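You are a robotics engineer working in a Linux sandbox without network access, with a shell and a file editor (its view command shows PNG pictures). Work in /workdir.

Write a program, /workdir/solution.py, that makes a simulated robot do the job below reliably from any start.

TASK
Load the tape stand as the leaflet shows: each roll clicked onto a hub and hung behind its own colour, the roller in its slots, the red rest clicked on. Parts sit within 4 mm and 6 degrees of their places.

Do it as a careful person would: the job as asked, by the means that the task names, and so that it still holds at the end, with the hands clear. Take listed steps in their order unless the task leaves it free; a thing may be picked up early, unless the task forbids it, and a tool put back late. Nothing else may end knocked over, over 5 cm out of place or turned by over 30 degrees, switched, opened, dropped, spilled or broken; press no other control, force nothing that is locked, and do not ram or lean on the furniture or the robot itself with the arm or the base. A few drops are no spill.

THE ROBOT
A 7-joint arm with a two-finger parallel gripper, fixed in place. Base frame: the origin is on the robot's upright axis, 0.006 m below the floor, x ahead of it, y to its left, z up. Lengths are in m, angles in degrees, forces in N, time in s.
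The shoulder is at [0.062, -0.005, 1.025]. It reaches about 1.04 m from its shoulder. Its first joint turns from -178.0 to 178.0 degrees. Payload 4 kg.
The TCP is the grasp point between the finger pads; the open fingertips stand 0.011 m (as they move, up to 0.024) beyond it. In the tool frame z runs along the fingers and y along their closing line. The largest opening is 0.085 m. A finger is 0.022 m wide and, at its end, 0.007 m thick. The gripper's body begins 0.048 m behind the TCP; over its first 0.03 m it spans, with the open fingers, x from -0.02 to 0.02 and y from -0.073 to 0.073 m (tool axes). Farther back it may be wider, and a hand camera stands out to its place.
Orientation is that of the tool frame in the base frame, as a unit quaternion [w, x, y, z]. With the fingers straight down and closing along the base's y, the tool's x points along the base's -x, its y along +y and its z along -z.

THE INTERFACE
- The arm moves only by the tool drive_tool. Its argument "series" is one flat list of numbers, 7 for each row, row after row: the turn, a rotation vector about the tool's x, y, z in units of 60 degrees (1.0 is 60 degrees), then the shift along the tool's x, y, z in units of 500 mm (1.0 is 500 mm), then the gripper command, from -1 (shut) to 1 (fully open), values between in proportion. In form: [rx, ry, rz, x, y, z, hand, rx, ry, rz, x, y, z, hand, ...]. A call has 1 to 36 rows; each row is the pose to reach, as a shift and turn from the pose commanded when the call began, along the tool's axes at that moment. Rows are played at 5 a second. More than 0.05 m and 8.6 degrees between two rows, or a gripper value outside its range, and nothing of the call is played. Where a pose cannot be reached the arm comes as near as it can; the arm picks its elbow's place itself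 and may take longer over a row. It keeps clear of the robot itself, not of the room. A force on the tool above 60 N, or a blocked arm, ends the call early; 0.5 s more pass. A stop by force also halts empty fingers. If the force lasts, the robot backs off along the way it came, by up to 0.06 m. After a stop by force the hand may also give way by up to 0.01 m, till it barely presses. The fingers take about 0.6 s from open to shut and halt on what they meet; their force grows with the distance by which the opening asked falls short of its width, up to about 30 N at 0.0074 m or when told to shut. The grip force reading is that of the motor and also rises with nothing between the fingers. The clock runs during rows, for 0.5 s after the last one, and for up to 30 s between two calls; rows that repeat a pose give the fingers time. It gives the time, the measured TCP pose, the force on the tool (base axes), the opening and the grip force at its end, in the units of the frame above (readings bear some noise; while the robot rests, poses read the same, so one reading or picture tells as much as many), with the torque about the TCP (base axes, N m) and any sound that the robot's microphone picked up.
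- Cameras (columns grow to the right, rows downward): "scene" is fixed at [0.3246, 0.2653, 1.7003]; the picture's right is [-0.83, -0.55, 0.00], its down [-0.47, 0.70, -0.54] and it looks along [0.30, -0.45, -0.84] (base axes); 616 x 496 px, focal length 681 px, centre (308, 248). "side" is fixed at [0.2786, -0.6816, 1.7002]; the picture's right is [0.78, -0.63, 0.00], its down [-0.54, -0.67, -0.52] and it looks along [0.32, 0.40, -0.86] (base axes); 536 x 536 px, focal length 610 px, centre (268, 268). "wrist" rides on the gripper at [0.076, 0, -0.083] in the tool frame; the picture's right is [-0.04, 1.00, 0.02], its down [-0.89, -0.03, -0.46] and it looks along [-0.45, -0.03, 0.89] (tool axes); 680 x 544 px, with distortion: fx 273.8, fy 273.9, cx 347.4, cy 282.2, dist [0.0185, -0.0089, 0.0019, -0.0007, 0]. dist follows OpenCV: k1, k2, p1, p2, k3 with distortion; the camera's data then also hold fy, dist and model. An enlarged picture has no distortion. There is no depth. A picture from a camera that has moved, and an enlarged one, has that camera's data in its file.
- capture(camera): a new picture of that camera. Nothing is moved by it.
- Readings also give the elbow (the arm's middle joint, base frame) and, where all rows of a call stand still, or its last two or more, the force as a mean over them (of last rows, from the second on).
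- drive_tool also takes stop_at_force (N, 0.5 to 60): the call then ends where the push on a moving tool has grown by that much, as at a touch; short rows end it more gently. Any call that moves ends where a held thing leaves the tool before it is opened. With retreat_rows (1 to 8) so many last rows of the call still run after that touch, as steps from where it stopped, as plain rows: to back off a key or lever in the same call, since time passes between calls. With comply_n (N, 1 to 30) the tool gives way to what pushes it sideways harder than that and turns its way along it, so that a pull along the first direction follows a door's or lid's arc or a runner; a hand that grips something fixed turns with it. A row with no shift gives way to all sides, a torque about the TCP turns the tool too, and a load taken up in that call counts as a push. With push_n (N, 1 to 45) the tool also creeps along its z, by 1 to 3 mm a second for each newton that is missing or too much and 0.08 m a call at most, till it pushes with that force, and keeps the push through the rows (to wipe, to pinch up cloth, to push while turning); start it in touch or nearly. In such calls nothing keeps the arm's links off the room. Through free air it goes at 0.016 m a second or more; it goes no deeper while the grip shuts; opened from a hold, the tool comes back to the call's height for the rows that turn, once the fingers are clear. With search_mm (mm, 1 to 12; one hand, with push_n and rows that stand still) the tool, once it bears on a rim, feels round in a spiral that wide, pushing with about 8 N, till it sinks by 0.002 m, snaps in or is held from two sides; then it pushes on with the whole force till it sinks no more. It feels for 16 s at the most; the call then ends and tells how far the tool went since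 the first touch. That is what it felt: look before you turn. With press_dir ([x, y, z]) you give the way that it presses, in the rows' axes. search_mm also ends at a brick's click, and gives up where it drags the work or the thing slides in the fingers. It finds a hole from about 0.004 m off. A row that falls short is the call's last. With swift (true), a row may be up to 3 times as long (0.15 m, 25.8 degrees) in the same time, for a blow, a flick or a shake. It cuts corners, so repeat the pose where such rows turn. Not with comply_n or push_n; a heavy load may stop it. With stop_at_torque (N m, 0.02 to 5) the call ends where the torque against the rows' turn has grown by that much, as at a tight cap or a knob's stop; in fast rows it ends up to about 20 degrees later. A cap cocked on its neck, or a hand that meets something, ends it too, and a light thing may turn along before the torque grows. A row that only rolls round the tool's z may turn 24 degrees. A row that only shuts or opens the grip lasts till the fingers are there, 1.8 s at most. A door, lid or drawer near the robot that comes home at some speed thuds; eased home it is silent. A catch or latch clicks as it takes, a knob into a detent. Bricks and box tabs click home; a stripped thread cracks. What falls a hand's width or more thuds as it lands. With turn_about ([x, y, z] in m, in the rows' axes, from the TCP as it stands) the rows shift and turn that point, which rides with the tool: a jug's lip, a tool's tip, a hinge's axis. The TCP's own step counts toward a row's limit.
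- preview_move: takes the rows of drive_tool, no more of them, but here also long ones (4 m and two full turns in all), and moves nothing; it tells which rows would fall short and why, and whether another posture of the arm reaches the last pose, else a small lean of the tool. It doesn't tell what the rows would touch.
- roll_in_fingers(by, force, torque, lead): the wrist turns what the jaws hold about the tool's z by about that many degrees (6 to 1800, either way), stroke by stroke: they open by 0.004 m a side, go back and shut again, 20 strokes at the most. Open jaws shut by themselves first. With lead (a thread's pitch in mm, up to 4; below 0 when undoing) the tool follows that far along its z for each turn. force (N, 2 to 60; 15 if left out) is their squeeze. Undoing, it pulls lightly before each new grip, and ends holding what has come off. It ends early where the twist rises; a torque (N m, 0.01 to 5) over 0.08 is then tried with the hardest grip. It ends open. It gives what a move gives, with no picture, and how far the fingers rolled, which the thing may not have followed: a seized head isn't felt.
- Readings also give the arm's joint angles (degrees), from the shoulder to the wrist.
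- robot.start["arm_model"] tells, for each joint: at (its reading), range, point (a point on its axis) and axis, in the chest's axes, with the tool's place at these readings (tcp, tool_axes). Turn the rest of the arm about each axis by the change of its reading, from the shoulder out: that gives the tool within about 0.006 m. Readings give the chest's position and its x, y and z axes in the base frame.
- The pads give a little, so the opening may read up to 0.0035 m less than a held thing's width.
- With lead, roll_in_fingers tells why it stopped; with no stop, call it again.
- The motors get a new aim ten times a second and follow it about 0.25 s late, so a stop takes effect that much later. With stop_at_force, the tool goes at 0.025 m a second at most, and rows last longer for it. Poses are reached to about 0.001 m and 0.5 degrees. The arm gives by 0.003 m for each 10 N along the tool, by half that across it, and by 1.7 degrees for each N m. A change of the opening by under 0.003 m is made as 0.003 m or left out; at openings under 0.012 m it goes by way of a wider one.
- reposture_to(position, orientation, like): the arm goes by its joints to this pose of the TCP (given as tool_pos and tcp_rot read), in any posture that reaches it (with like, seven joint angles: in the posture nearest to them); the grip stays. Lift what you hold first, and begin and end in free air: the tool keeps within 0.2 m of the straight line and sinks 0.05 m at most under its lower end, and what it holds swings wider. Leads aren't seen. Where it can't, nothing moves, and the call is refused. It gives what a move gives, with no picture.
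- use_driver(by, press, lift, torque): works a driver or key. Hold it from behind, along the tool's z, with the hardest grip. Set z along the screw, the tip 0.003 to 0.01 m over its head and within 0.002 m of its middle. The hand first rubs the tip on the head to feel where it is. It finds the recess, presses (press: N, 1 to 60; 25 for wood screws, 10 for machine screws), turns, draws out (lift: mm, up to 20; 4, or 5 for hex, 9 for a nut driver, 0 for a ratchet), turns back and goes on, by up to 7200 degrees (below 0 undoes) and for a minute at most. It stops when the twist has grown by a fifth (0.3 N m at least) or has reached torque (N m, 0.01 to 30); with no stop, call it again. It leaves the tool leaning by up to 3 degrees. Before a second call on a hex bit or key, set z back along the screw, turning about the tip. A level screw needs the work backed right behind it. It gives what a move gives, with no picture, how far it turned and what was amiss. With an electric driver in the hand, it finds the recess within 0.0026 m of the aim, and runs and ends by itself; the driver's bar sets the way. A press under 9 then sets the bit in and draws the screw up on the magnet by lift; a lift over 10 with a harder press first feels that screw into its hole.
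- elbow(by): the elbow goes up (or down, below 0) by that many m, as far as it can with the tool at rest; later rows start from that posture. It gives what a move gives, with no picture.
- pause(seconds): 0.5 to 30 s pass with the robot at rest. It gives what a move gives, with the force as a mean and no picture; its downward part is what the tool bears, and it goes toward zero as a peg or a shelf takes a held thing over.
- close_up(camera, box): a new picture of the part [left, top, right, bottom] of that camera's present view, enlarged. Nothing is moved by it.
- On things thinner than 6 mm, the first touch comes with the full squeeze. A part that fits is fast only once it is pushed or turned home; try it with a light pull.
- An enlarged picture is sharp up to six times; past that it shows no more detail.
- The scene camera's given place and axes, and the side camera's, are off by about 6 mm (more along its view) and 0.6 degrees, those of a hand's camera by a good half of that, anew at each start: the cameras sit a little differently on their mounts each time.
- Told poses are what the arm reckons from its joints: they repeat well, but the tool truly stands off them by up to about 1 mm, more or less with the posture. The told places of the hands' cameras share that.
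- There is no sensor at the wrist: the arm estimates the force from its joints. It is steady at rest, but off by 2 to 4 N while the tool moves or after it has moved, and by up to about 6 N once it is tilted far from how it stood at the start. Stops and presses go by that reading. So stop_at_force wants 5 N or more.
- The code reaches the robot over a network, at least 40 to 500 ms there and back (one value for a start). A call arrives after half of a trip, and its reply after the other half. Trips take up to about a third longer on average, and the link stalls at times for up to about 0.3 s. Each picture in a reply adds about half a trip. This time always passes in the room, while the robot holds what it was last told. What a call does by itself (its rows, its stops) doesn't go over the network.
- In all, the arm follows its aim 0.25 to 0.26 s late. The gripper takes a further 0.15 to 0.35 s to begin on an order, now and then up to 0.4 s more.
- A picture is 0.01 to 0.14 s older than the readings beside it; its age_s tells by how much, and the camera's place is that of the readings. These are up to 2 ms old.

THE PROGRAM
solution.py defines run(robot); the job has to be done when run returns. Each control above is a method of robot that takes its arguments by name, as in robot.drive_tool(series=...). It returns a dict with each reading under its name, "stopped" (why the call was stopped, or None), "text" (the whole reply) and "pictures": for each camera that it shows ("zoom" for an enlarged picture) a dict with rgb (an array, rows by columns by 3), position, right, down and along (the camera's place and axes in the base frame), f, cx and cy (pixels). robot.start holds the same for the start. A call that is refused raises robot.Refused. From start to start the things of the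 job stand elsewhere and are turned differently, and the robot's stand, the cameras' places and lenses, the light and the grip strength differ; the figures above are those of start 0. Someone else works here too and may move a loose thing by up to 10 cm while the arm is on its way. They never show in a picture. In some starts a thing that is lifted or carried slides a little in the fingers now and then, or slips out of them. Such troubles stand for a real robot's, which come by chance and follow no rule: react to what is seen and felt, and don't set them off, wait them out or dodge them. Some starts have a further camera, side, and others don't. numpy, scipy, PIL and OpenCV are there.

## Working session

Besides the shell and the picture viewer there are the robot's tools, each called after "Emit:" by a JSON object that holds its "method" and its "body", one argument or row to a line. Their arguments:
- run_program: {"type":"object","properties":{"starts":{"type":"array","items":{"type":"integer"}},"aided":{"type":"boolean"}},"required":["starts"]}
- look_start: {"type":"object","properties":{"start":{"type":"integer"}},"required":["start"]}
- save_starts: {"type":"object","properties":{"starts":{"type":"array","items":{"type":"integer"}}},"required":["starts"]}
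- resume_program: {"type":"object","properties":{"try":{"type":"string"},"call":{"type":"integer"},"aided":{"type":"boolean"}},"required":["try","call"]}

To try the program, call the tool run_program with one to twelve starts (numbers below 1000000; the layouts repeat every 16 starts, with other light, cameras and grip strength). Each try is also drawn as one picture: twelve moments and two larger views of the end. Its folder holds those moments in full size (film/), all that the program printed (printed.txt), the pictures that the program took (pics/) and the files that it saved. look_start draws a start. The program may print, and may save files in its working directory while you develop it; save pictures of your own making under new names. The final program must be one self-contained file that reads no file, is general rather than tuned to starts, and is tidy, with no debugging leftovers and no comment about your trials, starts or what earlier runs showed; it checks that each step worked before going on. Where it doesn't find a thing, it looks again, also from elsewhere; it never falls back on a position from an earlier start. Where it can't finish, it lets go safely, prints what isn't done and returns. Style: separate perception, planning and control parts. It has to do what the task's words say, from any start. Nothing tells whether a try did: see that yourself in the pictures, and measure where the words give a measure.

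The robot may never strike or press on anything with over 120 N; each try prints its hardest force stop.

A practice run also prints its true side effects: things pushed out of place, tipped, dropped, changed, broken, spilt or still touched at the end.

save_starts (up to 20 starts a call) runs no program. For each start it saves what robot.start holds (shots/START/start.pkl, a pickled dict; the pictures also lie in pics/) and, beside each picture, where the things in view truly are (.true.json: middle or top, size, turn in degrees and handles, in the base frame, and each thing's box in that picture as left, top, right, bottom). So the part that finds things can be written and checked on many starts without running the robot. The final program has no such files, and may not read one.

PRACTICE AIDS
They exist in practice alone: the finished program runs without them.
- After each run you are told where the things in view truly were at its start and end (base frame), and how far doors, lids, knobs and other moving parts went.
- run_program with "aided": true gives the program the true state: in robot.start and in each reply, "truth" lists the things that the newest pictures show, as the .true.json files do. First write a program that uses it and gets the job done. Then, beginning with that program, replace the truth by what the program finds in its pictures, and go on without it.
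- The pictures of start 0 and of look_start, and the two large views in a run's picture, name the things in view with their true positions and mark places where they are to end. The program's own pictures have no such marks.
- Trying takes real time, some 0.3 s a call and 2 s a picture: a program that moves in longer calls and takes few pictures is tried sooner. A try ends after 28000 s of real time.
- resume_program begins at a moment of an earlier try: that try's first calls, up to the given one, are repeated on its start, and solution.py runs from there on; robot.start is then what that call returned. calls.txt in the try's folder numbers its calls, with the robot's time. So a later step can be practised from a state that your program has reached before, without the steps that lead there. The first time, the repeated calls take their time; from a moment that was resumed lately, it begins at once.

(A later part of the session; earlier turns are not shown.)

```bash
cd /workdir && ls -la . src dev runs | head -100 && wc -l src/*.py && cat src/a_geometry.py src/b_shape.py
```

```text
.:
total 40
drwxr-xr-x  8 agent agent 4096 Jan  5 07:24 .
drwxr-xr-x 22 root  root  4096 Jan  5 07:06 ..
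drwxr-xr-x  2 agent agent 4096 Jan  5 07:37 dev
drwxr-xr-x  2 agent agent 4096 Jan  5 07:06 pics
drwxr-xr-x 12 agent agent 4096 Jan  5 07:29 runs
drwxr-xr-x 28 agent agent 4096 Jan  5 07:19 shots
-rw-r--r--  1 agent agent 5361 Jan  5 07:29 solution.py
drwxr-xr-x  2 agent agent 4096 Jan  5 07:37 src
drwxr-xr-x  3 agent agent 4096 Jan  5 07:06 start0

dev:
total 84
drwxr-xr-x 2 agent agent 4096 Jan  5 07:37 .
drwxr-xr-x 8 agent agent 4096 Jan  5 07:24 ..
-rw-r--r-- 1 agent agent 2298 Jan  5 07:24 P1.pkl
-rw-r--r-- 1 agent agent 3314 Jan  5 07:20 common.py
-rw-r--r-- 1 agent agent 5795 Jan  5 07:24 dimfit.py
-rw-r--r-- 1 agent agent 1420 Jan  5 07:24 dimfit2.py
-rw-r--r-- 1 agent agent 1279 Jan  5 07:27 dimfit3.py
-rw-r--r-- 1 agent agent 1127 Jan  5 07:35 dimfit4.py
-rw-r--r-- 1 agent agent 1721 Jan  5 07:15 e1.py
-rw-r--r-- 1 agent agent 2336 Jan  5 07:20 e2.py
-rw-r--r-- 1 agent agent 2703 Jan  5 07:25 e3.py
-rw-r--r-- 1 agent agent 2047 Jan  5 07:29 e4.py
-rw-r--r-- 1 agent agent  547 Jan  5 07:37 lib.py
-rw-r--r-- 1 agent agent  780 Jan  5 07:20 mont.py
-rw-r--r-- 1 agent agent 1785 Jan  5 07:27 reach.py
-rw-r--r-- 1 agent agent 1128 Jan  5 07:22 t1.py
-rw-r--r-- 1 agent agent  429 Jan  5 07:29 t2.py
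-rw-r--r-- 1 agent agent  326 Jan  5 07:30 t3.py
-rw-r--r-- 1 agent agent 1686 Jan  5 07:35 t4.py
-rw-r--r-- 1 agent agent 1221 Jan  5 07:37 t5.py

runs:
total 48
drwxr-xr-x 12 agent agent 4096 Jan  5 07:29 .
drwxr-xr-x  8 agent agent 4096 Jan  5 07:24 ..
drwxr-xr-x  3 agent agent 4096 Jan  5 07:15 002_start12
drwxr-xr-x  4 agent agent 4096 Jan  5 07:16 003_start1
drwxr-xr-x  4 agent agent 4096 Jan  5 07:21 005_start1
drwxr-xr-x  4 agent agent 4096 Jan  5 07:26 006_start1
drwxr-xr-x  4 agent agent 4096 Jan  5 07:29 007_start12
drwxr-xr-x  4 agent agent 4096 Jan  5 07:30 007_start14
drwxr-xr-x  4 agent agent 4096 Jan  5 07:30 007_start3
drwxr-xr-x  4 agent agent 4096 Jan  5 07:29 007_start4
drwxr-xr-x  4 agent agent 4096 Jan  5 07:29 007_start5
drwxr-xr-x  4 agent agent 4096 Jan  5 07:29 007_start8

src:
total 52
drwxr-xr-x 2 agent agent  4096 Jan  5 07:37 .
drwxr-xr-x 8 agent agent  4096 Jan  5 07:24 ..
-rw-r--r-- 1 agent agent  3039 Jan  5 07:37 a_geometry.py
-rw-r--r-- 1 agent agent  5226 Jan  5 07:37 b_shape.py
-rw-r--r-- 1 agent agent  8231 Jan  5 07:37 c_kit.py
-rw-r--r-- 1 agent agent 19833 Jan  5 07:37 d_perception.py
  112 src/a_geometry.py
  133 src/b_shape.py
  224 src/c_kit.py
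  411 src/d_perception.py
  880 total
"""Load the tape stand: rolls clicked onto hubs and hung, the roller slotted, the rest clicked on.

The file has five parts: geometry, the shapes of the kit and the hand, perception,
planning and control. The job itself is at the end.
"""
import itertools
from collections import namedtuple
from functools import cached_property, lru_cache

import cv2
import numpy as np
from scipy.optimize import least_squares
from scipy.spatial import ConvexHull
from scipy.spatial.transform import Rotation

# ======================================================================================
# Geometry
# ======================================================================================

X, Y, Z = np.eye(3)
MM = 0.001


def unit(v):
    v = np.asarray(v, float)
    return v / np.maximum(np.linalg.norm(v, axis=-1, keepdims=True), 1e-12)


def length(v):
    return float(np.linalg.norm(v))


def spin(rotvec):
    """Rotation matrix of a rotation vector in radians."""
    return cv2.Rodrigues(np.array(rotvec, float))[0]


def turn(axis, degrees):
    return spin(unit(axis) * np.radians(degrees))


def turn_of(R):
    """Rotation vector of a matrix, in degrees."""
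    return Rotation.from_matrix(R).as_rotvec(degrees=True)


def angle(a, b):
    return float(np.degrees(np.arctan2(length(np.cross(a, b)), np.dot(a, b))))


def swing(a, b):
    """The smallest rotation that takes direction a to direction b."""
    axis = np.cross(a, b)
    if length(axis) < 1e-9:
        axis = np.cross(a, X if abs(unit(a)[0]) < 0.9 else Y)
    return turn(axis, angle(a, b))


def heading(v):
    return float(np.degrees(np.arctan2(v[1], v[0])))


def level(v):
    return np.array([v[0], v[1], 0.0])


class Pose:
    """A frame: its axes (the columns of R) and its origin p."""

    def __init__(self, R=np.eye(3), p=(0, 0, 0)):
        self.R, self.p = np.array(R, float), np.array(p, float)

    x = property(lambda self: self.R[:, 0])
    y = property(lambda self: self.R[:, 1])
    z = property(lambda self: self.R[:, 2])

    def __matmul__(self, other):
        return Pose(self.R @ other.R, self.out(other.p))

    def inverse(self):
        return Pose(self.R.T, -self.R.T @ self.p)

    def out(self, points):
        """Points of this frame, in the outer frame."""
        return np.asarray(points) @ self.R.T + self.p

    def into(self, points):
        """Points of the outer frame, in this frame."""
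        return (np.asarray(points) - self.p) @ self.R

    def shifted(self, by):
        return Pose(self.R, self.p + by)

    def turned(self, R, about=None):
        about = self.p if about is None else about
        return Pose(R @ self.R, about + R @ (self.p - about))

    def matrix(self):
        M = np.eye(4)
        M[:3, :3], M[:3, 3] = self.R, self.p
        return M

    def gap(self, other):
        """The distance and the angle between two poses."""
        return length(other.p - self.p), length(turn_of(self.R.T @ other.R))


def frame(x, z):
    return np.stack([x, np.cross(z, x), z], 1)


DOWN = frame(X, -Z)


# ======================================================================================
# Shapes. The kit is drawn in mm at its nominal size; its real size is measured.
# ======================================================================================

class Shape:
    """A rigid thing: edges to match against pictures, and convex solids that fill it."""

    def __init__(self, spacing=2.1):
        self.spacing = spacing
        self.points, self.tangents = np.zeros((0, 3)), np.zeros((0, 3))
        self.cylinders, self.solids, self.planes = [], [], []

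    def add_edges(self, points, tangents):
        self.points = np.vstack([self.points, points])
        self.tangents = np.vstack([self.tangents, tangents])

    def along(self, a, b):
        a, b = np.asarray(a, float), np.asarray(b, float)
        n = max(1, int(length(b - a) / self.spacing))
        return a + np.outer((np.arange(n) + 0.5) / n, b - a), np.tile(unit(b - a), (n, 1))

    def line(self, a, b):
        self.add_edges(*self.along(a, b))

    def loop(self, corners):
        for a, b in zip(corners, np.roll(corners, -1, axis=0)):
            self.line(a, b)

    @staticmethod
    def spokes(n):
        t = np.arange(n) * 2 * np.pi / n
        return np.stack([np.cos(t), np.sin(t), 0 * t], 1)

    def ring(self, centre, radius):
        spokes = self.spokes(max(10, int(2 * np.pi * radius / self.spacing)))
        self.add_edges(centre + radius * spokes, np.cross(Z, spokes))

    def solid(self, corners):
        corners = np.array(corners, float)
        self.solids.append(corners)
        self.planes.append(np.unique(ConvexHull(corners).equations.round(5), axis=0))

    def box(self, xs, ys, zs):
        self.solid(list(itertools.product(xs, ys, zs)))

    def drum(self, radius, z0, z1, at=(0, 0)):
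        self.solid(np.vstack([radius * self.spokes(20) + (*at, z) for z in (z0, z1)]))

    def cylinder(self, radius, z0, z1, at=(0, 0)):
        for z in (z0, z1):
            self.ring((*at, z), radius)
        self.cylinders.append((np.array([*at, z0]), np.array([*at, z1]), radius))
        self.drum(radius, z0, z1, at)

    def include(self, other, offset):
        self.add_edges(other.points + offset, other.tangents)
        self.cylinders += [(a + offset, b + offset, r) for a, b, r in other.cylinders]
        for corners in other.solids:
            self.solid(corners + offset)

    def corners(self):
        return np.vstack(self.solids)

    @cached_property
    def cloud(self):
        """Points spread thinly over the shape, for clearance checks."""
        sides = [self.edges_from(eye)[0] for eye in (1e4 * X, 1e4 * Y)]
        points = np.vstack([self.corners()] + sides)
        return points[np.unique((points / 4).round(), axis=0, return_index=True)[1]]

    def edges_from(self, eye):
        """Points and tangents of the sharp edges and of the cylinders' outlines."""
        parts = [(self.points, self.tangents)]
        for a, b, radius in self.cylinders:
            toward = level(eye - a)
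            if length(toward) > 1.5 * radius:
                c = radius / length(toward)
                for s in (np.sqrt(1 - c * c), -np.sqrt(1 - c * c)):
                    side = radius * (c * unit(toward) + s * np.cross(Z, unit(toward)))
                    parts.append(self.along(a + side, b + side))
        return np.vstack([p for p, _ in parts]), np.vstack([t for _, t in parts])

    def hides(self, points, eye, grow):
        """Which of the points have one of the solids between themselves and the eye."""
        hidden = np.zeros(len(points), bool)
        for planes in self.planes:
            here = points @ planes[:, :3].T + planes[:, 3] - grow
            there = planes[:, :3] @ eye + planes[:, 3] - grow
            if there.max() < 0:
                continue
            crossing = here / (here - there + 1e-12)
            enter = np.where(here > there, crossing, 0).max(1)
            leave = np.where(here <= there, crossing, 1).min(1)
            hidden |= np.maximum(enter, 0) < np.minimum(leave, 1)
        return hidden

    def distance(self, points):
        """About how far each point lies outside the shape."""
        return np.min([(points @ p[:, :3].T + p[:, 3]).max(1) for p in self.planes], axis=0)


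class Thing:
    """A shape at a pose and a size (m for each mm of its drawing)."""

    def __init__(self, shape, pose, scale, kind=None, colour=None):
        self.shape, self.pose, self.scale = shape, pose, scale
        self.kind, self.colour = kind, colour

    def at(self, pose):
        return Thing(self.shape, pose, self.scale, self.kind, self.colour)

    def out(self, points):
        return self.pose.out(np.asarray(points, float) * self.scale)

    def into(self, points):
        return self.pose.into(points) / self.scale

    def corners(self):
        return self.out(self.shape.corners())

    def cloud(self):
        return self.out(self.shape.cloud)

    def hides(self, points, eye, grow):
        return self.shape.hides(self.into(points), self.into(eye), grow)

    def distance(self, points):
        return self.shape.distance(self.into(points)) * self.scale

    def bottom(self):
        return self.corners()[:, 2].min()
```

```bash
cd /workdir && cat src/c_kit.py
```

```text
# The stand's frame: origin under the middle of its base, x to its back, y to its left.
BASE_TOP, STAND_TOP = 19.8, 65.0
BAY_PITCH, BAY_X, BAY_Z = 64.55, 43.0, 55.7
ROLLER_X, ROLLER_Z = -13.5, 41.6
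PIN_X, PIN_Y, POST_TOP = -45.8, 95.8, 37.8
LABEL_X = -66.9
BOARD_X, BOARD_Y, BOARD_THICKNESS = (-120, 150), (-420, 420), 12
SOCKET_PLACES, SOCKET_TOP = [(-45, 190), (-45, 275), (-45, 360)], 11.8
ROLL_RADIUS, ROLL_HALF, BARREL_RADIUS, FLANGE_BACK = 28.6, 9.5, 12.5, 12.5
BAR_HALF_WIDTH, REST_HALF_HEIGHT = 9.0, 7.9


def add_fork(shape, x, y, top):
    """An upright plate with a chamfered slot."""
    half = [(4.7, top - 13.3), (4.7, top - 5.1), (8.55, top), (11, top), (18, BASE_TOP)]
    profile = half + [(-a, z) for a, z in half[::-1]]
    faces = (y - 2.45, y + 2.45)
    for face in faces:
        shape.loop([(x + a, face, z) for a, z in profile])
    for a, z in profile:
        shape.line((x + a, faces[0], z), (x + a, faces[1], z))
    for side in (1, -1):
        prong = half[1:] + [(4.7, BASE_TOP)]
        shape.solid([(x + side * a, face, z) for a, z in prong for face in faces])
    shape.box((x - 6, x + 6), faces, (BASE_TOP, top - 13.3))


def rectangle(xs, ys, z):
    return [(xs[0], ys[0], z), (xs[1], ys[0], z), (xs[1], ys[1], z), (xs[0], ys[1], z)]


def stand_shape():
    shape = Shape(2.4)
    shape.box((-80, 80), (-115, 115), (0, BASE_TOP))
    shape.loop(rectangle((LABEL_X - 9.1, LABEL_X + 9.1), (-100.9, 100.9), BASE_TOP))
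    for y in (-BAY_PITCH, 0, BAY_PITCH):
        shape.loop(rectangle((LABEL_X - 7.3, LABEL_X + 7.3), (y - 29.2, y + 29.2), BASE_TOP))
        for side in (1, -1):
            add_fork(shape, BAY_X, y + side * 16.35, STAND_TOP)
    for side in (1, -1):
        add_fork(shape, ROLLER_X, side * 94.45, 50.8)
        shape.cylinder(7.5, BASE_TOP, POST_TOP, (PIN_X, side * PIN_Y))
        shape.cylinder(4, POST_TOP, 43.5, (PIN_X, side * PIN_Y))
        shape.ring((PIN_X, side * PIN_Y, 45.8), 2.5)
    return shape


def roll_shape():
    shape = Shape(1.5)
    shape.cylinder(ROLL_RADIUS, -ROLL_HALF, ROLL_HALF)
    for z, radius in itertools.product((-ROLL_HALF, ROLL_HALF), (12.85, 15.0)):
        shape.ring((0, 0, z), radius)
    return shape


def hub_shape():
    """Its z runs from the flange to the barrel's free end."""
    shape = Shape(1.2)
    shape.cylinder(18, -FLANGE_BACK, -ROLL_HALF)
    shape.cylinder(BARREL_RADIUS, -ROLL_HALF, 7.5)
    shape.ring((0, 0, 9.7), 10.8)
    shape.drum(10.8, 0, 9.7)
    shape.cylinder(7.5, 9.7, 12.7)
    shape.cylinder(4, 12.7, 22.7)
    shape.cylinder(4, -22.6, -FLANGE_BACK)
    for z in (23.7, -23.6):
        shape.ring((0, 0, z), 3)
    return shape


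def spool_shape():
    """A roll on its hub."""
    shape = hub_shape()
    shape.include(roll_shape(), np.zeros(3))
    return shape


def socket_shape():
    shape = Shape(1.2)
    shape.cylinder(15, 0, SOCKET_TOP)
    shape.ring((0, 0, SOCKET_TOP), 4.7)
    return shape


def roller_shape():
    shape = Shape(1.5)
    shape.cylinder(BAR_HALF_WIDTH, -90.1, 90.1)
    shape.cylinder(4, -100.5, 100.5)
    return shape


def rest_shape():
    shape = Shape(1.5)
    xs, ys = (-BAR_HALF_WIDTH, BAR_HALF_WIDTH), (-106.8, 106.8)
    zs = (-REST_HALF_HEIGHT, REST_HALF_HEIGHT)
    shape.box(xs, ys, zs)
    for z in zs:
        shape.loop(rectangle(xs, ys, z))
        for y in (-PIN_Y, PIN_Y):
            shape.ring((0, y, z), 4.55)
    for x, y in itertools.product(xs, ys):
        shape.line((x, y, zs[0]), (x, y, zs[1]))
    return shape


def cradle_shape():
    """The four blocks on the board between which the roller is laid out."""
    shape = Shape(4)
    for x, y in itertools.product((-69, -41), (-349, -211)):
        shape.box((x - 5, x + 5), (y - 5, y + 5), (0, 13))
        shape.loop(rectangle((x - 5, x + 5), (y - 5, y + 5), 13))
    return shape


def backdrop_shape():
    """The room behind the board in which the leaflet stands."""
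    shape = Shape()
    outline = [(160, -20), (290, 330), (600, 330), (600, -20)]
    shape.solid([(x, y, z) for x, z in outline for y in (-370, 320)])
    return shape


def ground_shape():
    """The table, the board and the stand's base plate."""
    shape = Shape(5)
    shape.box((-2000, 2000), (-2000, 2000), (-500, -BOARD_THICKNESS))
    shape.box(BOARD_X, BOARD_Y, (-100, 0))
    shape.box((-80, 80), (-115, 115), (-100, BASE_TOP))
    shape.loop(rectangle(BOARD_X, BOARD_Y, 0))
    shape.loop(rectangle((-80, 80), (-115, 115), BASE_TOP))
    return shape


def fingertip(opening):
    """How far the fingertips stand beyond the TCP at an opening (both in m)."""
    return -0.033 + np.sqrt(0.057 ** 2 - (opening / 2 - 0.006) ** 2)


@lru_cache(maxsize=None)
def hand_shape(opening_mm):
    """The gripper with its camera, in mm in the tool frame."""
    shape, w, tip = Shape(), opening_mm / 2, fingertip(opening_mm * MM) / MM
    for s in (1, -1):
        shape.box((-11, 11), (s * w, s * (w + 7)), (tip - 39, tip))
        shape.box((-8, 8), (s * w, s * (w + 14)), (tip - 42, tip - 5))
        links = [(14, w + 3, tip - 38), (14, w + 18, tip - 38), (14, w + 31, tip - 50),
                 (19, w + 1, tip - 54), (20, 8, -85), (20, 57 + w / 2.5, -85),
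                 (20, 57 + w / 2.5, -68)]
        shape.solid([(t * x, s * y, z) for x, y, z in links for t in (1, -1)])
    shape.box((-20, 20), (-34, 34), (-95, -48))
    shape.drum(42, -330, -94)
    shape.box((62, 106), (-24, 24), (-114, -73))
    shape.box((-54, -28), (-19, 19), (-116, -75))
    shape.box((30, 78), (-47, 47), (-160, -132))
    return shape


def hand_at(tool, opening):
    return Thing(hand_shape(round(opening / MM)), tool, MM)


STAND, SOCKET, CRADLE = stand_shape(), socket_shape(), cradle_shape()
BACKDROP, GROUND = backdrop_shape(), ground_shape()
SHAPES = {"roll": roll_shape(), "hub": hub_shape(), "spool": spool_shape(),
          "roller": roller_shape(), "rest": rest_shape()}
TAPE_COLOURS = ("pink", "green", "orange")
FULL_OPENING = 0.085

# How each part can lie on a flat top: its tilts, each with the height of its middle.
RESTING = {"roll": [(0, 9.5), (90, 28.6)],
           "hub": [(0, 24.2), (36, 21.2), (112, 13.1)],
           "spool": [(30, 22.3), (150, 22.3), (0, 24.5), (90, 28.6)],
           "roller": [(90, 9.0)],
           "rest": [(0, 7.9)]}


def resting_turns(tilt, step):
    return [turn(Z, yaw) @ turn(Y, tilt) for yaw in np.arange(0, 360, step)]


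class Scene:
    """What is known of the bench: the stand, the board's fittings and the parts."""

    def __init__(self, stand, bay_colours):
        self.stand, self.scale, self.bay_colours = stand, stand.scale, bay_colours
        self.ground, self.backdrop, self.cradle = (
            Thing(shape, stand.pose, stand.scale) for shape in (GROUND, BACKDROP, CRADLE))
        self.sockets = [Thing(SOCKET, Pose(stand.pose.R, stand.out((x, y, 0))), stand.scale)
                        for x, y in SOCKET_PLACES]
        self.loose, self.placed = [], {}

    def part(self, kind, colour, pose):
        return Thing(SHAPES[kind], pose, self.scale, kind, colour)

    def things(self, but=None):
        """All that stands on the ground, except for one loose part."""
        loose = [t for t in self.loose if but is None or not self.same(t, but)]
        return [self.stand, self.cradle, *self.sockets, *self.placed.values(), *loose]

    @staticmethod
    def same(a, b):
        if a.kind == "hub" or b.kind == "hub":
            return length(a.pose.p - b.pose.p) < 0.018
        return (a.colour or a.kind) == (b.colour or b.kind)

    def forget(self, part):
        self.loose = [t for t in self.loose if not self.same(t, part)]

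    def note(self, part):
        self.forget(part)
        self.loose.append(part)

    def socket_under(self, part):
        near = [s for s in self.sockets if length(level(s.pose.p - part.pose.p)) < 0.006]
        return near[0] if near else None

    def floor_at(self, point):
        """The height of the flat top under a point."""
        x, y, _ = self.stand.into(point)
        on_board = BOARD_X[0] < x < BOARD_X[1] and BOARD_Y[0] < y < BOARD_Y[1]
        z = BASE_TOP if abs(x) < 80 and abs(y) < 115 else 0 if on_board else -BOARD_THICKNESS
        return self.stand.pose.p[2] + z * self.scale
```

```bash
cd /workdir && cat src/d_perception.py
```

```text
# ======================================================================================
# Perception
# ======================================================================================

# How far a fit may stray from its guess (mm, degrees), and how far it seeks edges (mm).
Leeway = namedtuple("Leeway", "shift height tilt yaw reach")
ROUGH = Leeway(10, 5, 8, 10, 7)
CLOSE = Leeway(4, 4, 5, 5, 4)
FIXED = Leeway(0.8, 0.8, 0.15, 0.2, 2.5)
FLAT = Leeway(30, 30, 0.3, 5, 8)

Fit = namedtuple("Fit", "thing support")


def told_camera(data):
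    u, _, vt = np.linalg.svd(np.stack([data["right"], data["down"], data["along"]], 1))
    return Pose(u @ vt, data["position"])


class Picture:
    """An undistorted picture of the hand camera, with the camera's and the hand's pose."""

    def __init__(self, data, bracket, correction, opening):
        self.rgb = np.asarray(data["rgb"], np.float32) / 255
        self.size = np.array(self.rgb.shape[1::-1])
        self.f, self.centre = data["f"], np.array([data["cx"], data["cy"]]) - 0.5
        self.told = told_camera(data)
        self.camera = self.told @ correction
        self.hand = hand_at(self.told @ bracket.inverse(), opening)

    @cached_property
    def lab(self):
        return cv2.GaussianBlur(cv2.cvtColor(self.rgb, cv2.COLOR_RGB2Lab), (0, 0), 0.9)

    @cached_property
    def faintest_edge(self):
        grain = np.median(np.linalg.norm(np.diff(self.lab[::4], axis=1), axis=2))
        return max(0.7, 1.8 * float(grain))

    def project(self, points):
        local = self.camera.into(points)
        return local[..., :2] / np.maximum(local[..., 2:], 1e-3) * self.f + self.centre

    def rays(self, pixels):
        xy = (np.asarray(pixels, float) - self.centre) / self.f
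        return np.concatenate([xy, np.ones_like(xy[..., :1])], -1) @ self.camera.R.T

    def on_level(self, pixels, height):
        """Where the pixels' rays meet a level plane."""
        rays = self.rays(pixels)
        drop = height - self.camera.p[2]
        return self.camera.p + rays * drop / np.minimum(rays[..., 2:], -1e-3)

    def pixels_per_mm(self, point):
        return self.f * MM / max(self.camera.into(point)[2], 0.03)

    def shows(self, points, others=()):
        pixels = self.project(points)
        seen = ((pixels > 4) & (pixels < self.size - 5)).all(1)
        for thing, grow in [(self.hand, 1.0)] + [(other, 0.3) for other in others]:
            seen[seen] = ~thing.hides(points[seen], self.camera.p, grow)
        return seen

    def colour_at(self, points):
        pixels = self.project(points[self.shows(points)]).round().astype(int)
        return np.median(self.rgb[pixels[:, 1], pixels[:, 0]], 0) if len(pixels) > 3 else None

    def outlines(self, thing, solids=None):
        return [cv2.convexHull(np.clip(self.project(thing.out(c)), -5e3, 5e3).astype(np.float32))
                for c in (thing.shape.solids if solids is None else solids)]


def paint(mask, outlines, value=1, origin=(0, 0)):
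    for outline in outlines:
        corners = ((outline - origin) * 16).round().astype(np.int32)
        cv2.fillConvexPoly(mask, corners, value, cv2.LINE_8, 4)
    return mask


def disc(radius):
    return cv2.getStructuringElement(cv2.MORPH_ELLIPSE, (2 * max(1, round(radius)) + 1,) * 2)


# ---- Fitting a shape's edges to a picture ----

def visible_edges(thing, picture, others):
    """Edge points that the picture should show, with their pixels and normals."""
    eye = thing.into(picture.camera.p)
    points, tangents = thing.shape.edges_from(eye)
    seen = picture.shows(thing.out(points), others)
    seen[seen] = ~thing.shape.hides(points[seen], eye, -0.12)
    points, tangents = points[seen], tangents[seen]
    pixels = picture.project(thing.out(points))
    along = unit(picture.project(thing.out(points + 0.1 * tangents)) - pixels)
    return points, pixels, along[:, ::-1] * (1, -1)


def edge_profiles(picture, pixels, normals, radius):
    """The strength of edges along each normal, in half-pixel steps."""
    steps = np.arange(-np.ceil(radius) - 1, np.ceil(radius) + 1.1, 0.5)
    colours = 0
    for aside in (-1.7, 0, 1.7):
        middles = pixels + aside * normals[:, ::-1] * (1, -1)
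        grid = (middles[:, None] + steps[:, None] * normals[:, None]).astype(np.float32)
        colours = colours + cv2.remap(picture.lab, grid, None, cv2.INTER_CUBIC,
                                      borderMode=cv2.BORDER_REPLICATE) / 3
    strength = np.linalg.norm(colours[:, 2:] - colours[:, :-2], axis=2)
    return steps[1:-1], strength / picture.faintest_edge


def best_shift(picture, pixels, normals, radius):
    """The shift in the picture that puts most of the points on edges."""
    steps, strength = edge_profiles(picture, pixels, normals, radius)
    votes = cv2.GaussianBlur(np.log(np.clip(strength, 1, 6)), (0, 1), max(1.0, radius / 6))
    grid = np.linspace(-radius, radius, 25)
    shifts = np.array([s for s in itertools.product(grid, grid) if np.hypot(*s) <= radius])
    columns = ((normals @ shifts.T - steps[0]) * 2).round().astype(int)
    return shifts[np.take_along_axis(votes, columns, 1).sum(0).argmax()]


def nearest_edges(picture, pixels, normals, radius):
    """For each point, the offset of the likeliest edge along its normal, and a weight."""
    steps, strength = edge_profiles(picture, pixels, normals, radius)
    before, here, after = strength[:, :-2], strength[:, 1:-1], strength[:, 2:]
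    nearness = np.exp(-(steps[1:-1] / radius) ** 2)
    score = np.where((here > before) & (here >= after) & (here > 1), here ** 0.5 * nearness, 0)
    pick = np.arange(len(pixels)), score.argmax(1)
    a, b, c = before[pick], here[pick], after[pick]
    offsets = steps[1:-1][pick[1]] + 0.25 * (a - c) / np.minimum(a - 2 * b + c, -1e-6)
    found = score[pick] > 0
    return np.where(found, offsets, 0), np.where(found, np.minimum(b / 3, 1), 0)


def fit(thing, picture, leeway, others=()):
    """Move a thing until its edges lie on the picture's. Support is the share that do."""
    guess = thing.pose
    spread = np.r_[np.radians([leeway.tilt, leeway.tilt, leeway.yaw]),
                   MM * np.array([leeway.shift, leeway.shift, leeway.height])]

    def moved(state):
        change = state * spread
        return thing.at(Pose(spin(change[:3]) @ guess.R, guess.p + change[3:]))

    zoom = picture.pixels_per_mm(guess.p)
    reach, state = max(3.0, leeway.reach * zoom), np.zeros(6)
    for stage, share in enumerate((0.5, 0.5, 0.4, 0.3, 0.2, 0.15, 0.1, 0.07, 0)):
        points, pixels, normals = visible_edges(moved(state), picture, others)
        if len(points) < 15:
            return Fit(thing, 0.0)
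        if stage == 0:
            pixels = pixels + best_shift(picture, pixels, normals, reach)
        radius = max(2.5, share * reach)
        offsets, weights = nearest_edges(picture, pixels, normals, radius)

        def misses(state):
            shown = picture.project(moved(state).out(points))
            return ((shown - pixels) * normals).sum(1) - offsets

        miss = misses(state)
        J = np.stack([(misses(state + 1e-4 * e) - miss) / 1e-4 for e in np.eye(6)], 1)
        left = offsets
        for _ in range(5):
            w = weights / (1 + (left / (0.25 * radius)) ** 2) * 2 / radius
            step = -np.linalg.solve(J.T @ (J * w[:, None]) + np.eye(6), J.T @ (w * miss) + state)
            left = miss + J @ step
        state = state + step
    agree = (weights > 0) & (abs(left) < max(0.8, 0.22 * zoom))
    return Fit(moved(state), float(agree.sum() / (len(points) + 15)))


def best_fit(guesses, picture, leeway, others=(), enough=1.0):
    best = None
    for guess in guesses:
        result = fit(guess, picture, leeway, others)
        if best is None or result.support > best.support:
            best = result
        if best.support > enough:
            break
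    return best


# ---- The stand ----

def green_patches(picture):
    """Green bars shaped like a field of the label: middle, direction and length of each,
    as they would be on a level plane 1 m under the camera."""
    rgb = cv2.GaussianBlur(picture.rgb, (0, 0), 0.7) + 0.02
    grey = rgb[rgb.min(2) > 0.7 * rgb.max(2)]
    rgb = rgb / (np.median(grey, 0) if len(grey) else 1)
    green = (rgb[..., 1] > 1.14 * np.maximum(rgb[..., 0], rgb[..., 2])).astype(np.uint8)
    green = cv2.morphologyEx(green, cv2.MORPH_CLOSE, disc(3))
    patches = []
    for contour in cv2.findContours(green, cv2.RETR_EXTERNAL, cv2.CHAIN_APPROX_NONE)[0]:
        if cv2.contourArea(contour) < 40:
            continue
        flat = picture.on_level(contour[:, 0], picture.camera.p[2] - 1)
        middle, (a, b), degrees = cv2.minAreaRect(flat[:, :2].astype(np.float32))
        if 2.5 * min(a, b) < max(a, b) < 7 * min(a, b):
            patches.append((abs(np.log(max(a, b) / min(a, b) / 4)), np.r_[middle, flat[0, 2]],
                            degrees + 90 * (a < b), max(a, b)))
    return [patch[1:] for patch in sorted(patches, key=lambda patch: patch[0])]


def stand_guesses(picture, patch, scale):
    """The stands of a given size that would show this green field; their labels face us."""
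    middle, direction, size = patch
    field = picture.camera.p + (middle - picture.camera.p) * 58.4 * scale / size
    R = max((turn(Z, direction + side) for side in (90, -90)), key=lambda R: R[:, 0] @ field)
    return [Thing(STAND, Pose(R, field - R @ (LABEL_X, y, BASE_TOP) * scale), scale)
            for y in (0, BAY_PITCH, -BAY_PITCH)]


def find_stand(picture, scale):
    guesses = [g for patch in green_patches(picture)[:3]
               for g in stand_guesses(picture, patch, scale)]
    best = best_fit(guesses, picture, FLAT, enough=0.6)
    return best.thing if best and best.support > 0.45 else None


def calibrate(sightings):
    """From (picture, stand) pairs: the stand's true pose and size, the error of the
    camera's told pose, and the worst disagreement that remains (mm)."""
    last = sightings[-1][1]

    def unpack(v):
        stand = Thing(STAND, Pose(turn(Z, v[3]), v[:3] * MM), v[4] * MM / 100)
        return stand, Pose(spin(np.radians(v[5:8])), v[8:] * MM)

    def disagreements(v):
        stand, correction = unpack(v)
        for picture, seen in sightings:
            local = picture.camera.inverse() @ seen.pose
            pose = picture.told @ correction @ Pose(local.R, local.p * stand.scale / seen.scale)
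            middle = (0, 0, 30)
            yield ((stand.at(pose).out(middle) - stand.out(middle)) / MM,
                   turn_of(pose.R @ stand.pose.R.T))

    def residuals(v):
        terms = [np.r_[shift / 0.35, degrees / 0.08] for shift, degrees in disagreements(v)]
        return np.concatenate(terms + [v[5:8] / 0.3, v[8:] / 3])

    start = np.r_[last.pose.p / MM, heading(last.pose.x), last.scale * 100 / MM, np.zeros(6)]
    best = least_squares(residuals, start).x
    return *unpack(best), max(length(shift) for shift, _ in disagreements(best))


def read_label(picture, stand):
    """The colours of the three bays, from left to right."""
    colours = [picture.colour_at(stand.out([(LABEL_X + a, y + b, BASE_TOP) for a in (-4, 0, 4)
                                            for b in (-26, -23, 23, 26)]))
               for y in (BAY_PITCH, 0, -BAY_PITCH)]
    if any(colour is None for colour in colours):
        return None
    r, g, b = np.array(colours).T + 0.02
    green = int(np.argmax(g / r))
    pink, orange = sorted({0, 1, 2} - {green}, key=lambda i: g[i] / b[i])
    return [name for _, name in sorted(zip((pink, green, orange), TAPE_COLOURS))]


# ---- Loose parts ----

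class Overview:
    """Finds loose parts in a wide picture by their colours and silhouettes."""

    WOOD = np.array([0.66, 0.53, 0.35], np.float32)

    def __init__(self, picture, scene):
        self.picture, self.scene = picture, scene
        board = [(x, y, 0) for x in range(-110, 150, 15) for y in range(-410, 420, 15)
                 if abs(y) > 135 or abs(x) > 95]
        wood = picture.colour_at(scene.stand.out(board))
        gain = 1 if wood is None else self.WOOD / np.maximum(wood, 0.02)
        self.rgb = cv2.GaussianBlur(picture.rgb * gain, (0, 0), 0.7) + 0.005
        self.zoom = picture.f * scene.scale / (picture.camera.p[2] - scene.stand.pose.p[2])
        self.usable = self.usable_pixels()

    def usable_pixels(self):
        """Where the picture shows the bench and not the hand, the leaflet or fixed things."""
        picture, scene, stand = self.picture, self.scene, self.scene.stand
        width, height = picture.size
        grid = np.stack(np.meshgrid(np.arange(2, width, 5), np.arange(2, height, 5)), -1)
        points = picture.on_level(grid.reshape(-1, 2), stand.pose.p[2])
        local = stand.into(points)
        free = (abs(local[:, 0] + 60) < 400) & (abs(local[:, 1]) < 620)
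        free &= ~picture.hand.hides(points, picture.camera.p, 2)
        free &= ~scene.backdrop.hides(points, picture.camera.p, -12)
        usable = cv2.resize(free.reshape(grid.shape[:2]).astype(np.uint8), (width, height),
                            interpolation=cv2.INTER_NEAREST)
        plate, fittings = STAND.solids[0], STAND.solids[1:]
        label = rectangle((-80, LABEL_X + 11), (-104, 104), BASE_TOP)
        fixed = paint(np.zeros_like(usable), picture.outlines(stand, [plate]))
        paint(fixed, picture.outlines(stand, [rectangle((-75, 75), (-110, 110), BASE_TOP)]), 0)
        paint(fixed, picture.outlines(stand, fittings + [label]))
        for thing in scene.placed.values():
            paint(fixed, picture.outlines(thing))
        return (usable > 0) & (cv2.dilate(fixed, disc(1)) == 0)

    def masks(self, look):
        """Pixel masks for a colour, from strict to lenient."""
        r, g, b = cv2.split(self.rgb)
        hue, saturation, _ = cv2.split(cv2.cvtColor(self.rgb, cv2.COLOR_RGB2HSV))
        hue = np.where(hue > 240, hue - 360, hue)
        if look == "white":
            ground = cv2.morphologyEx(b, cv2.MORPH_OPEN, disc(30 * self.zoom))
            return [b > k * ground for k in (1.9, 1.55, 1.3, 1.17)]
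        if look == "dark":
            ground = cv2.morphologyEx(r, cv2.MORPH_CLOSE, disc(22 * self.zoom))
            return [(r < k * ground) & (r < 1.6 * g) for k in (0.5, 0.65, 0.8)]
        if look == "green":
            return [(g > 1.06 * r) & (g > 1.22 * b)]
        lowest, highest, palest = {"pink": (-50, 12, 0.2), "red": (-15, 15, 0.4),
                                   "orange": (13, 33, 0.53)}[look]
        tint = (hue > lowest) & (hue < highest) & (saturation > palest)
        return [tint & (r > k * g) for k in (1.6, 1.38)]

    def lying_poses(self, kind):
        """(axes, height of the middle in mm) of the ways in which a part may be found."""
        ways = RESTING[kind] + ([(25, 20)] if kind == "roll" else [])
        if kind in ("roller", "rest"):
            return [(R, height) for tilt, height in ways for R in resting_turns(tilt, 3)[:60]]
        return [(R, height) for tilt, height in ways
                for R in resting_turns(tilt, 20 if tilt else 360)]

    def lay(self, part, pixel, height):
        """The part with its middle on a pixel's ray, at a height over what is under it."""
        point = self.picture.on_level(pixel, self.scene.stand.pose.p[2] + height * part.scale)
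        point = self.picture.on_level(pixel, self.scene.floor_at(point) + height * part.scale)
        return part.at(Pose(part.pose.R, point))

    def match(self, part, height, mask, box):
        """Slide a part's silhouette over a blob; gives the best overlap and the part there."""
        picture = self.picture
        x, y, w, h = box
        part = self.lay(part, (x + w / 2, y + h / 2), height)
        solids = {"spool": SHAPES["roll"].solids, "roller": part.shape.solids[:1],
                  "hub": part.shape.solids[:4]}.get(part.kind)
        outlines = picture.outlines(part, solids)
        rim = max(2, round(6 * self.zoom))
        corners = np.vstack(outlines)[:, 0]
        origin = np.floor(corners.min(0)) - rim
        tw, th = (np.ceil(corners.max(0)) + rim + 1 - origin).astype(int)
        if max(tw, th) > 600:
            return 0.0, part
        body = paint(np.zeros((th, tw), np.float32), outlines, origin=origin)
        around = cv2.dilate(body, disc(rim)) - body
        slack = abs(np.array([w - tw, h - th]) + 2 * rim) // 2 + rim
        crop = np.float32([[1, 0, slack[0] - origin[0]], [0, 1, slack[1] - origin[1]]])
        size = (int(tw + 2 * slack[0]), int(th + 2 * slack[1]))
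        blob, usable = (cv2.warpAffine(m.view(np.uint8), crop, size).astype(np.float32)
                        for m in (mask, self.usable))
        inside, outside, shown = (cv2.matchTemplate(image, template, cv2.TM_CCORR) for
                                  image, template in ((blob, body), (blob, around), (usable, body)))
        overlap = inside / (0.7 * shown + 0.3 * body.sum() + outside)
        _, best, _, place = cv2.minMaxLoc(overlap)
        return best, self.lay(part, picture.project(part.pose.p) + place - slack, height)

    def find(self, kind, colour=None):
        """Sightings of a kind of part, best first: each its overlap and its likely poses."""
        look = colour or {"hub": "white", "roller": "dark", "rest": "red"}[kind]
        area = {"hub": 1100, "roller": 3300, "rest": 3900}.get(kind, 2600) * self.zoom ** 2
        poses = self.lying_poses(kind)
        sightings = []
        for mask in self.masks(look):
            mask = cv2.morphologyEx((mask & self.usable).astype(np.uint8), cv2.MORPH_OPEN, disc(1))
            joined = cv2.morphologyEx(mask, cv2.MORPH_CLOSE, disc(2))
            for contour in cv2.findContours(joined, cv2.RETR_EXTERNAL, cv2.CHAIN_APPROX_NONE)[0]:
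                if not 0.25 * area < cv2.contourArea(contour) < 4 * area:
                    continue
                blob = cv2.drawContours(np.zeros_like(mask), [contour], 0, 1, -1) > 0
                blob &= self.usable
                matches = sorted((self.match(self.scene.part(kind, colour, Pose(R)), height, blob,
                                             cv2.boundingRect(contour)) for R, height in poses),
                                 key=lambda match: -match[0])
                if matches[0][0] > 0.6:
                    sightings.append((matches[0][0], distinct([m[1] for m in matches])))
        kept = []
        for overlap, parts in sorted(sightings, key=lambda sighting: -sighting[0]):
            if all(length(parts[0].pose.p - other[0].pose.p) > 0.022 for _, other in kept):
                kept.append((overlap, parts))
        return kept


def distinct(parts):
    """The likeliest poses that differ clearly, with those that look the same from afar."""
    if parts[0].kind in ("roller", "rest"):
        return lookalikes(parts[0])
    kept = []
    for part in parts:
        unlike = all(25 < angle(part.pose.z, other.pose.z) < (181 if part.kind == "hub" else 155)
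                     for other in kept)
        if unlike and (len(kept) < 5 or part.pose.z[2] > 0.99):
            kept.append(part)
    return [twin for part in kept for twin in lookalikes(part)]


def lookalikes(part):
    """A part's pose and the others of nearly the same silhouette."""
    twins = {"spool": [turn(X, 180)], "rest": [turn(Y, 90)]}.get(part.kind, [])
    return [part] + [part.at(part.pose @ Pose(R)) for R in twins]


def slid_poses(part, tool):
    """A held part's pose as expected, then as it might be after sliding in the fingers."""
    yield part
    pads = tool.out((0, 0, 0.01))
    for along, degrees in itertools.product((0, 8, -8, 18, -18), (0, 8, -8, 18, -18, 32, -32)):
        for out in (2, 9):
            pose = part.pose.turned(turn(tool.y, degrees), pads)
            yield part.at(pose.shifted(MM * (along * tool.x + out * tool.z)))
```

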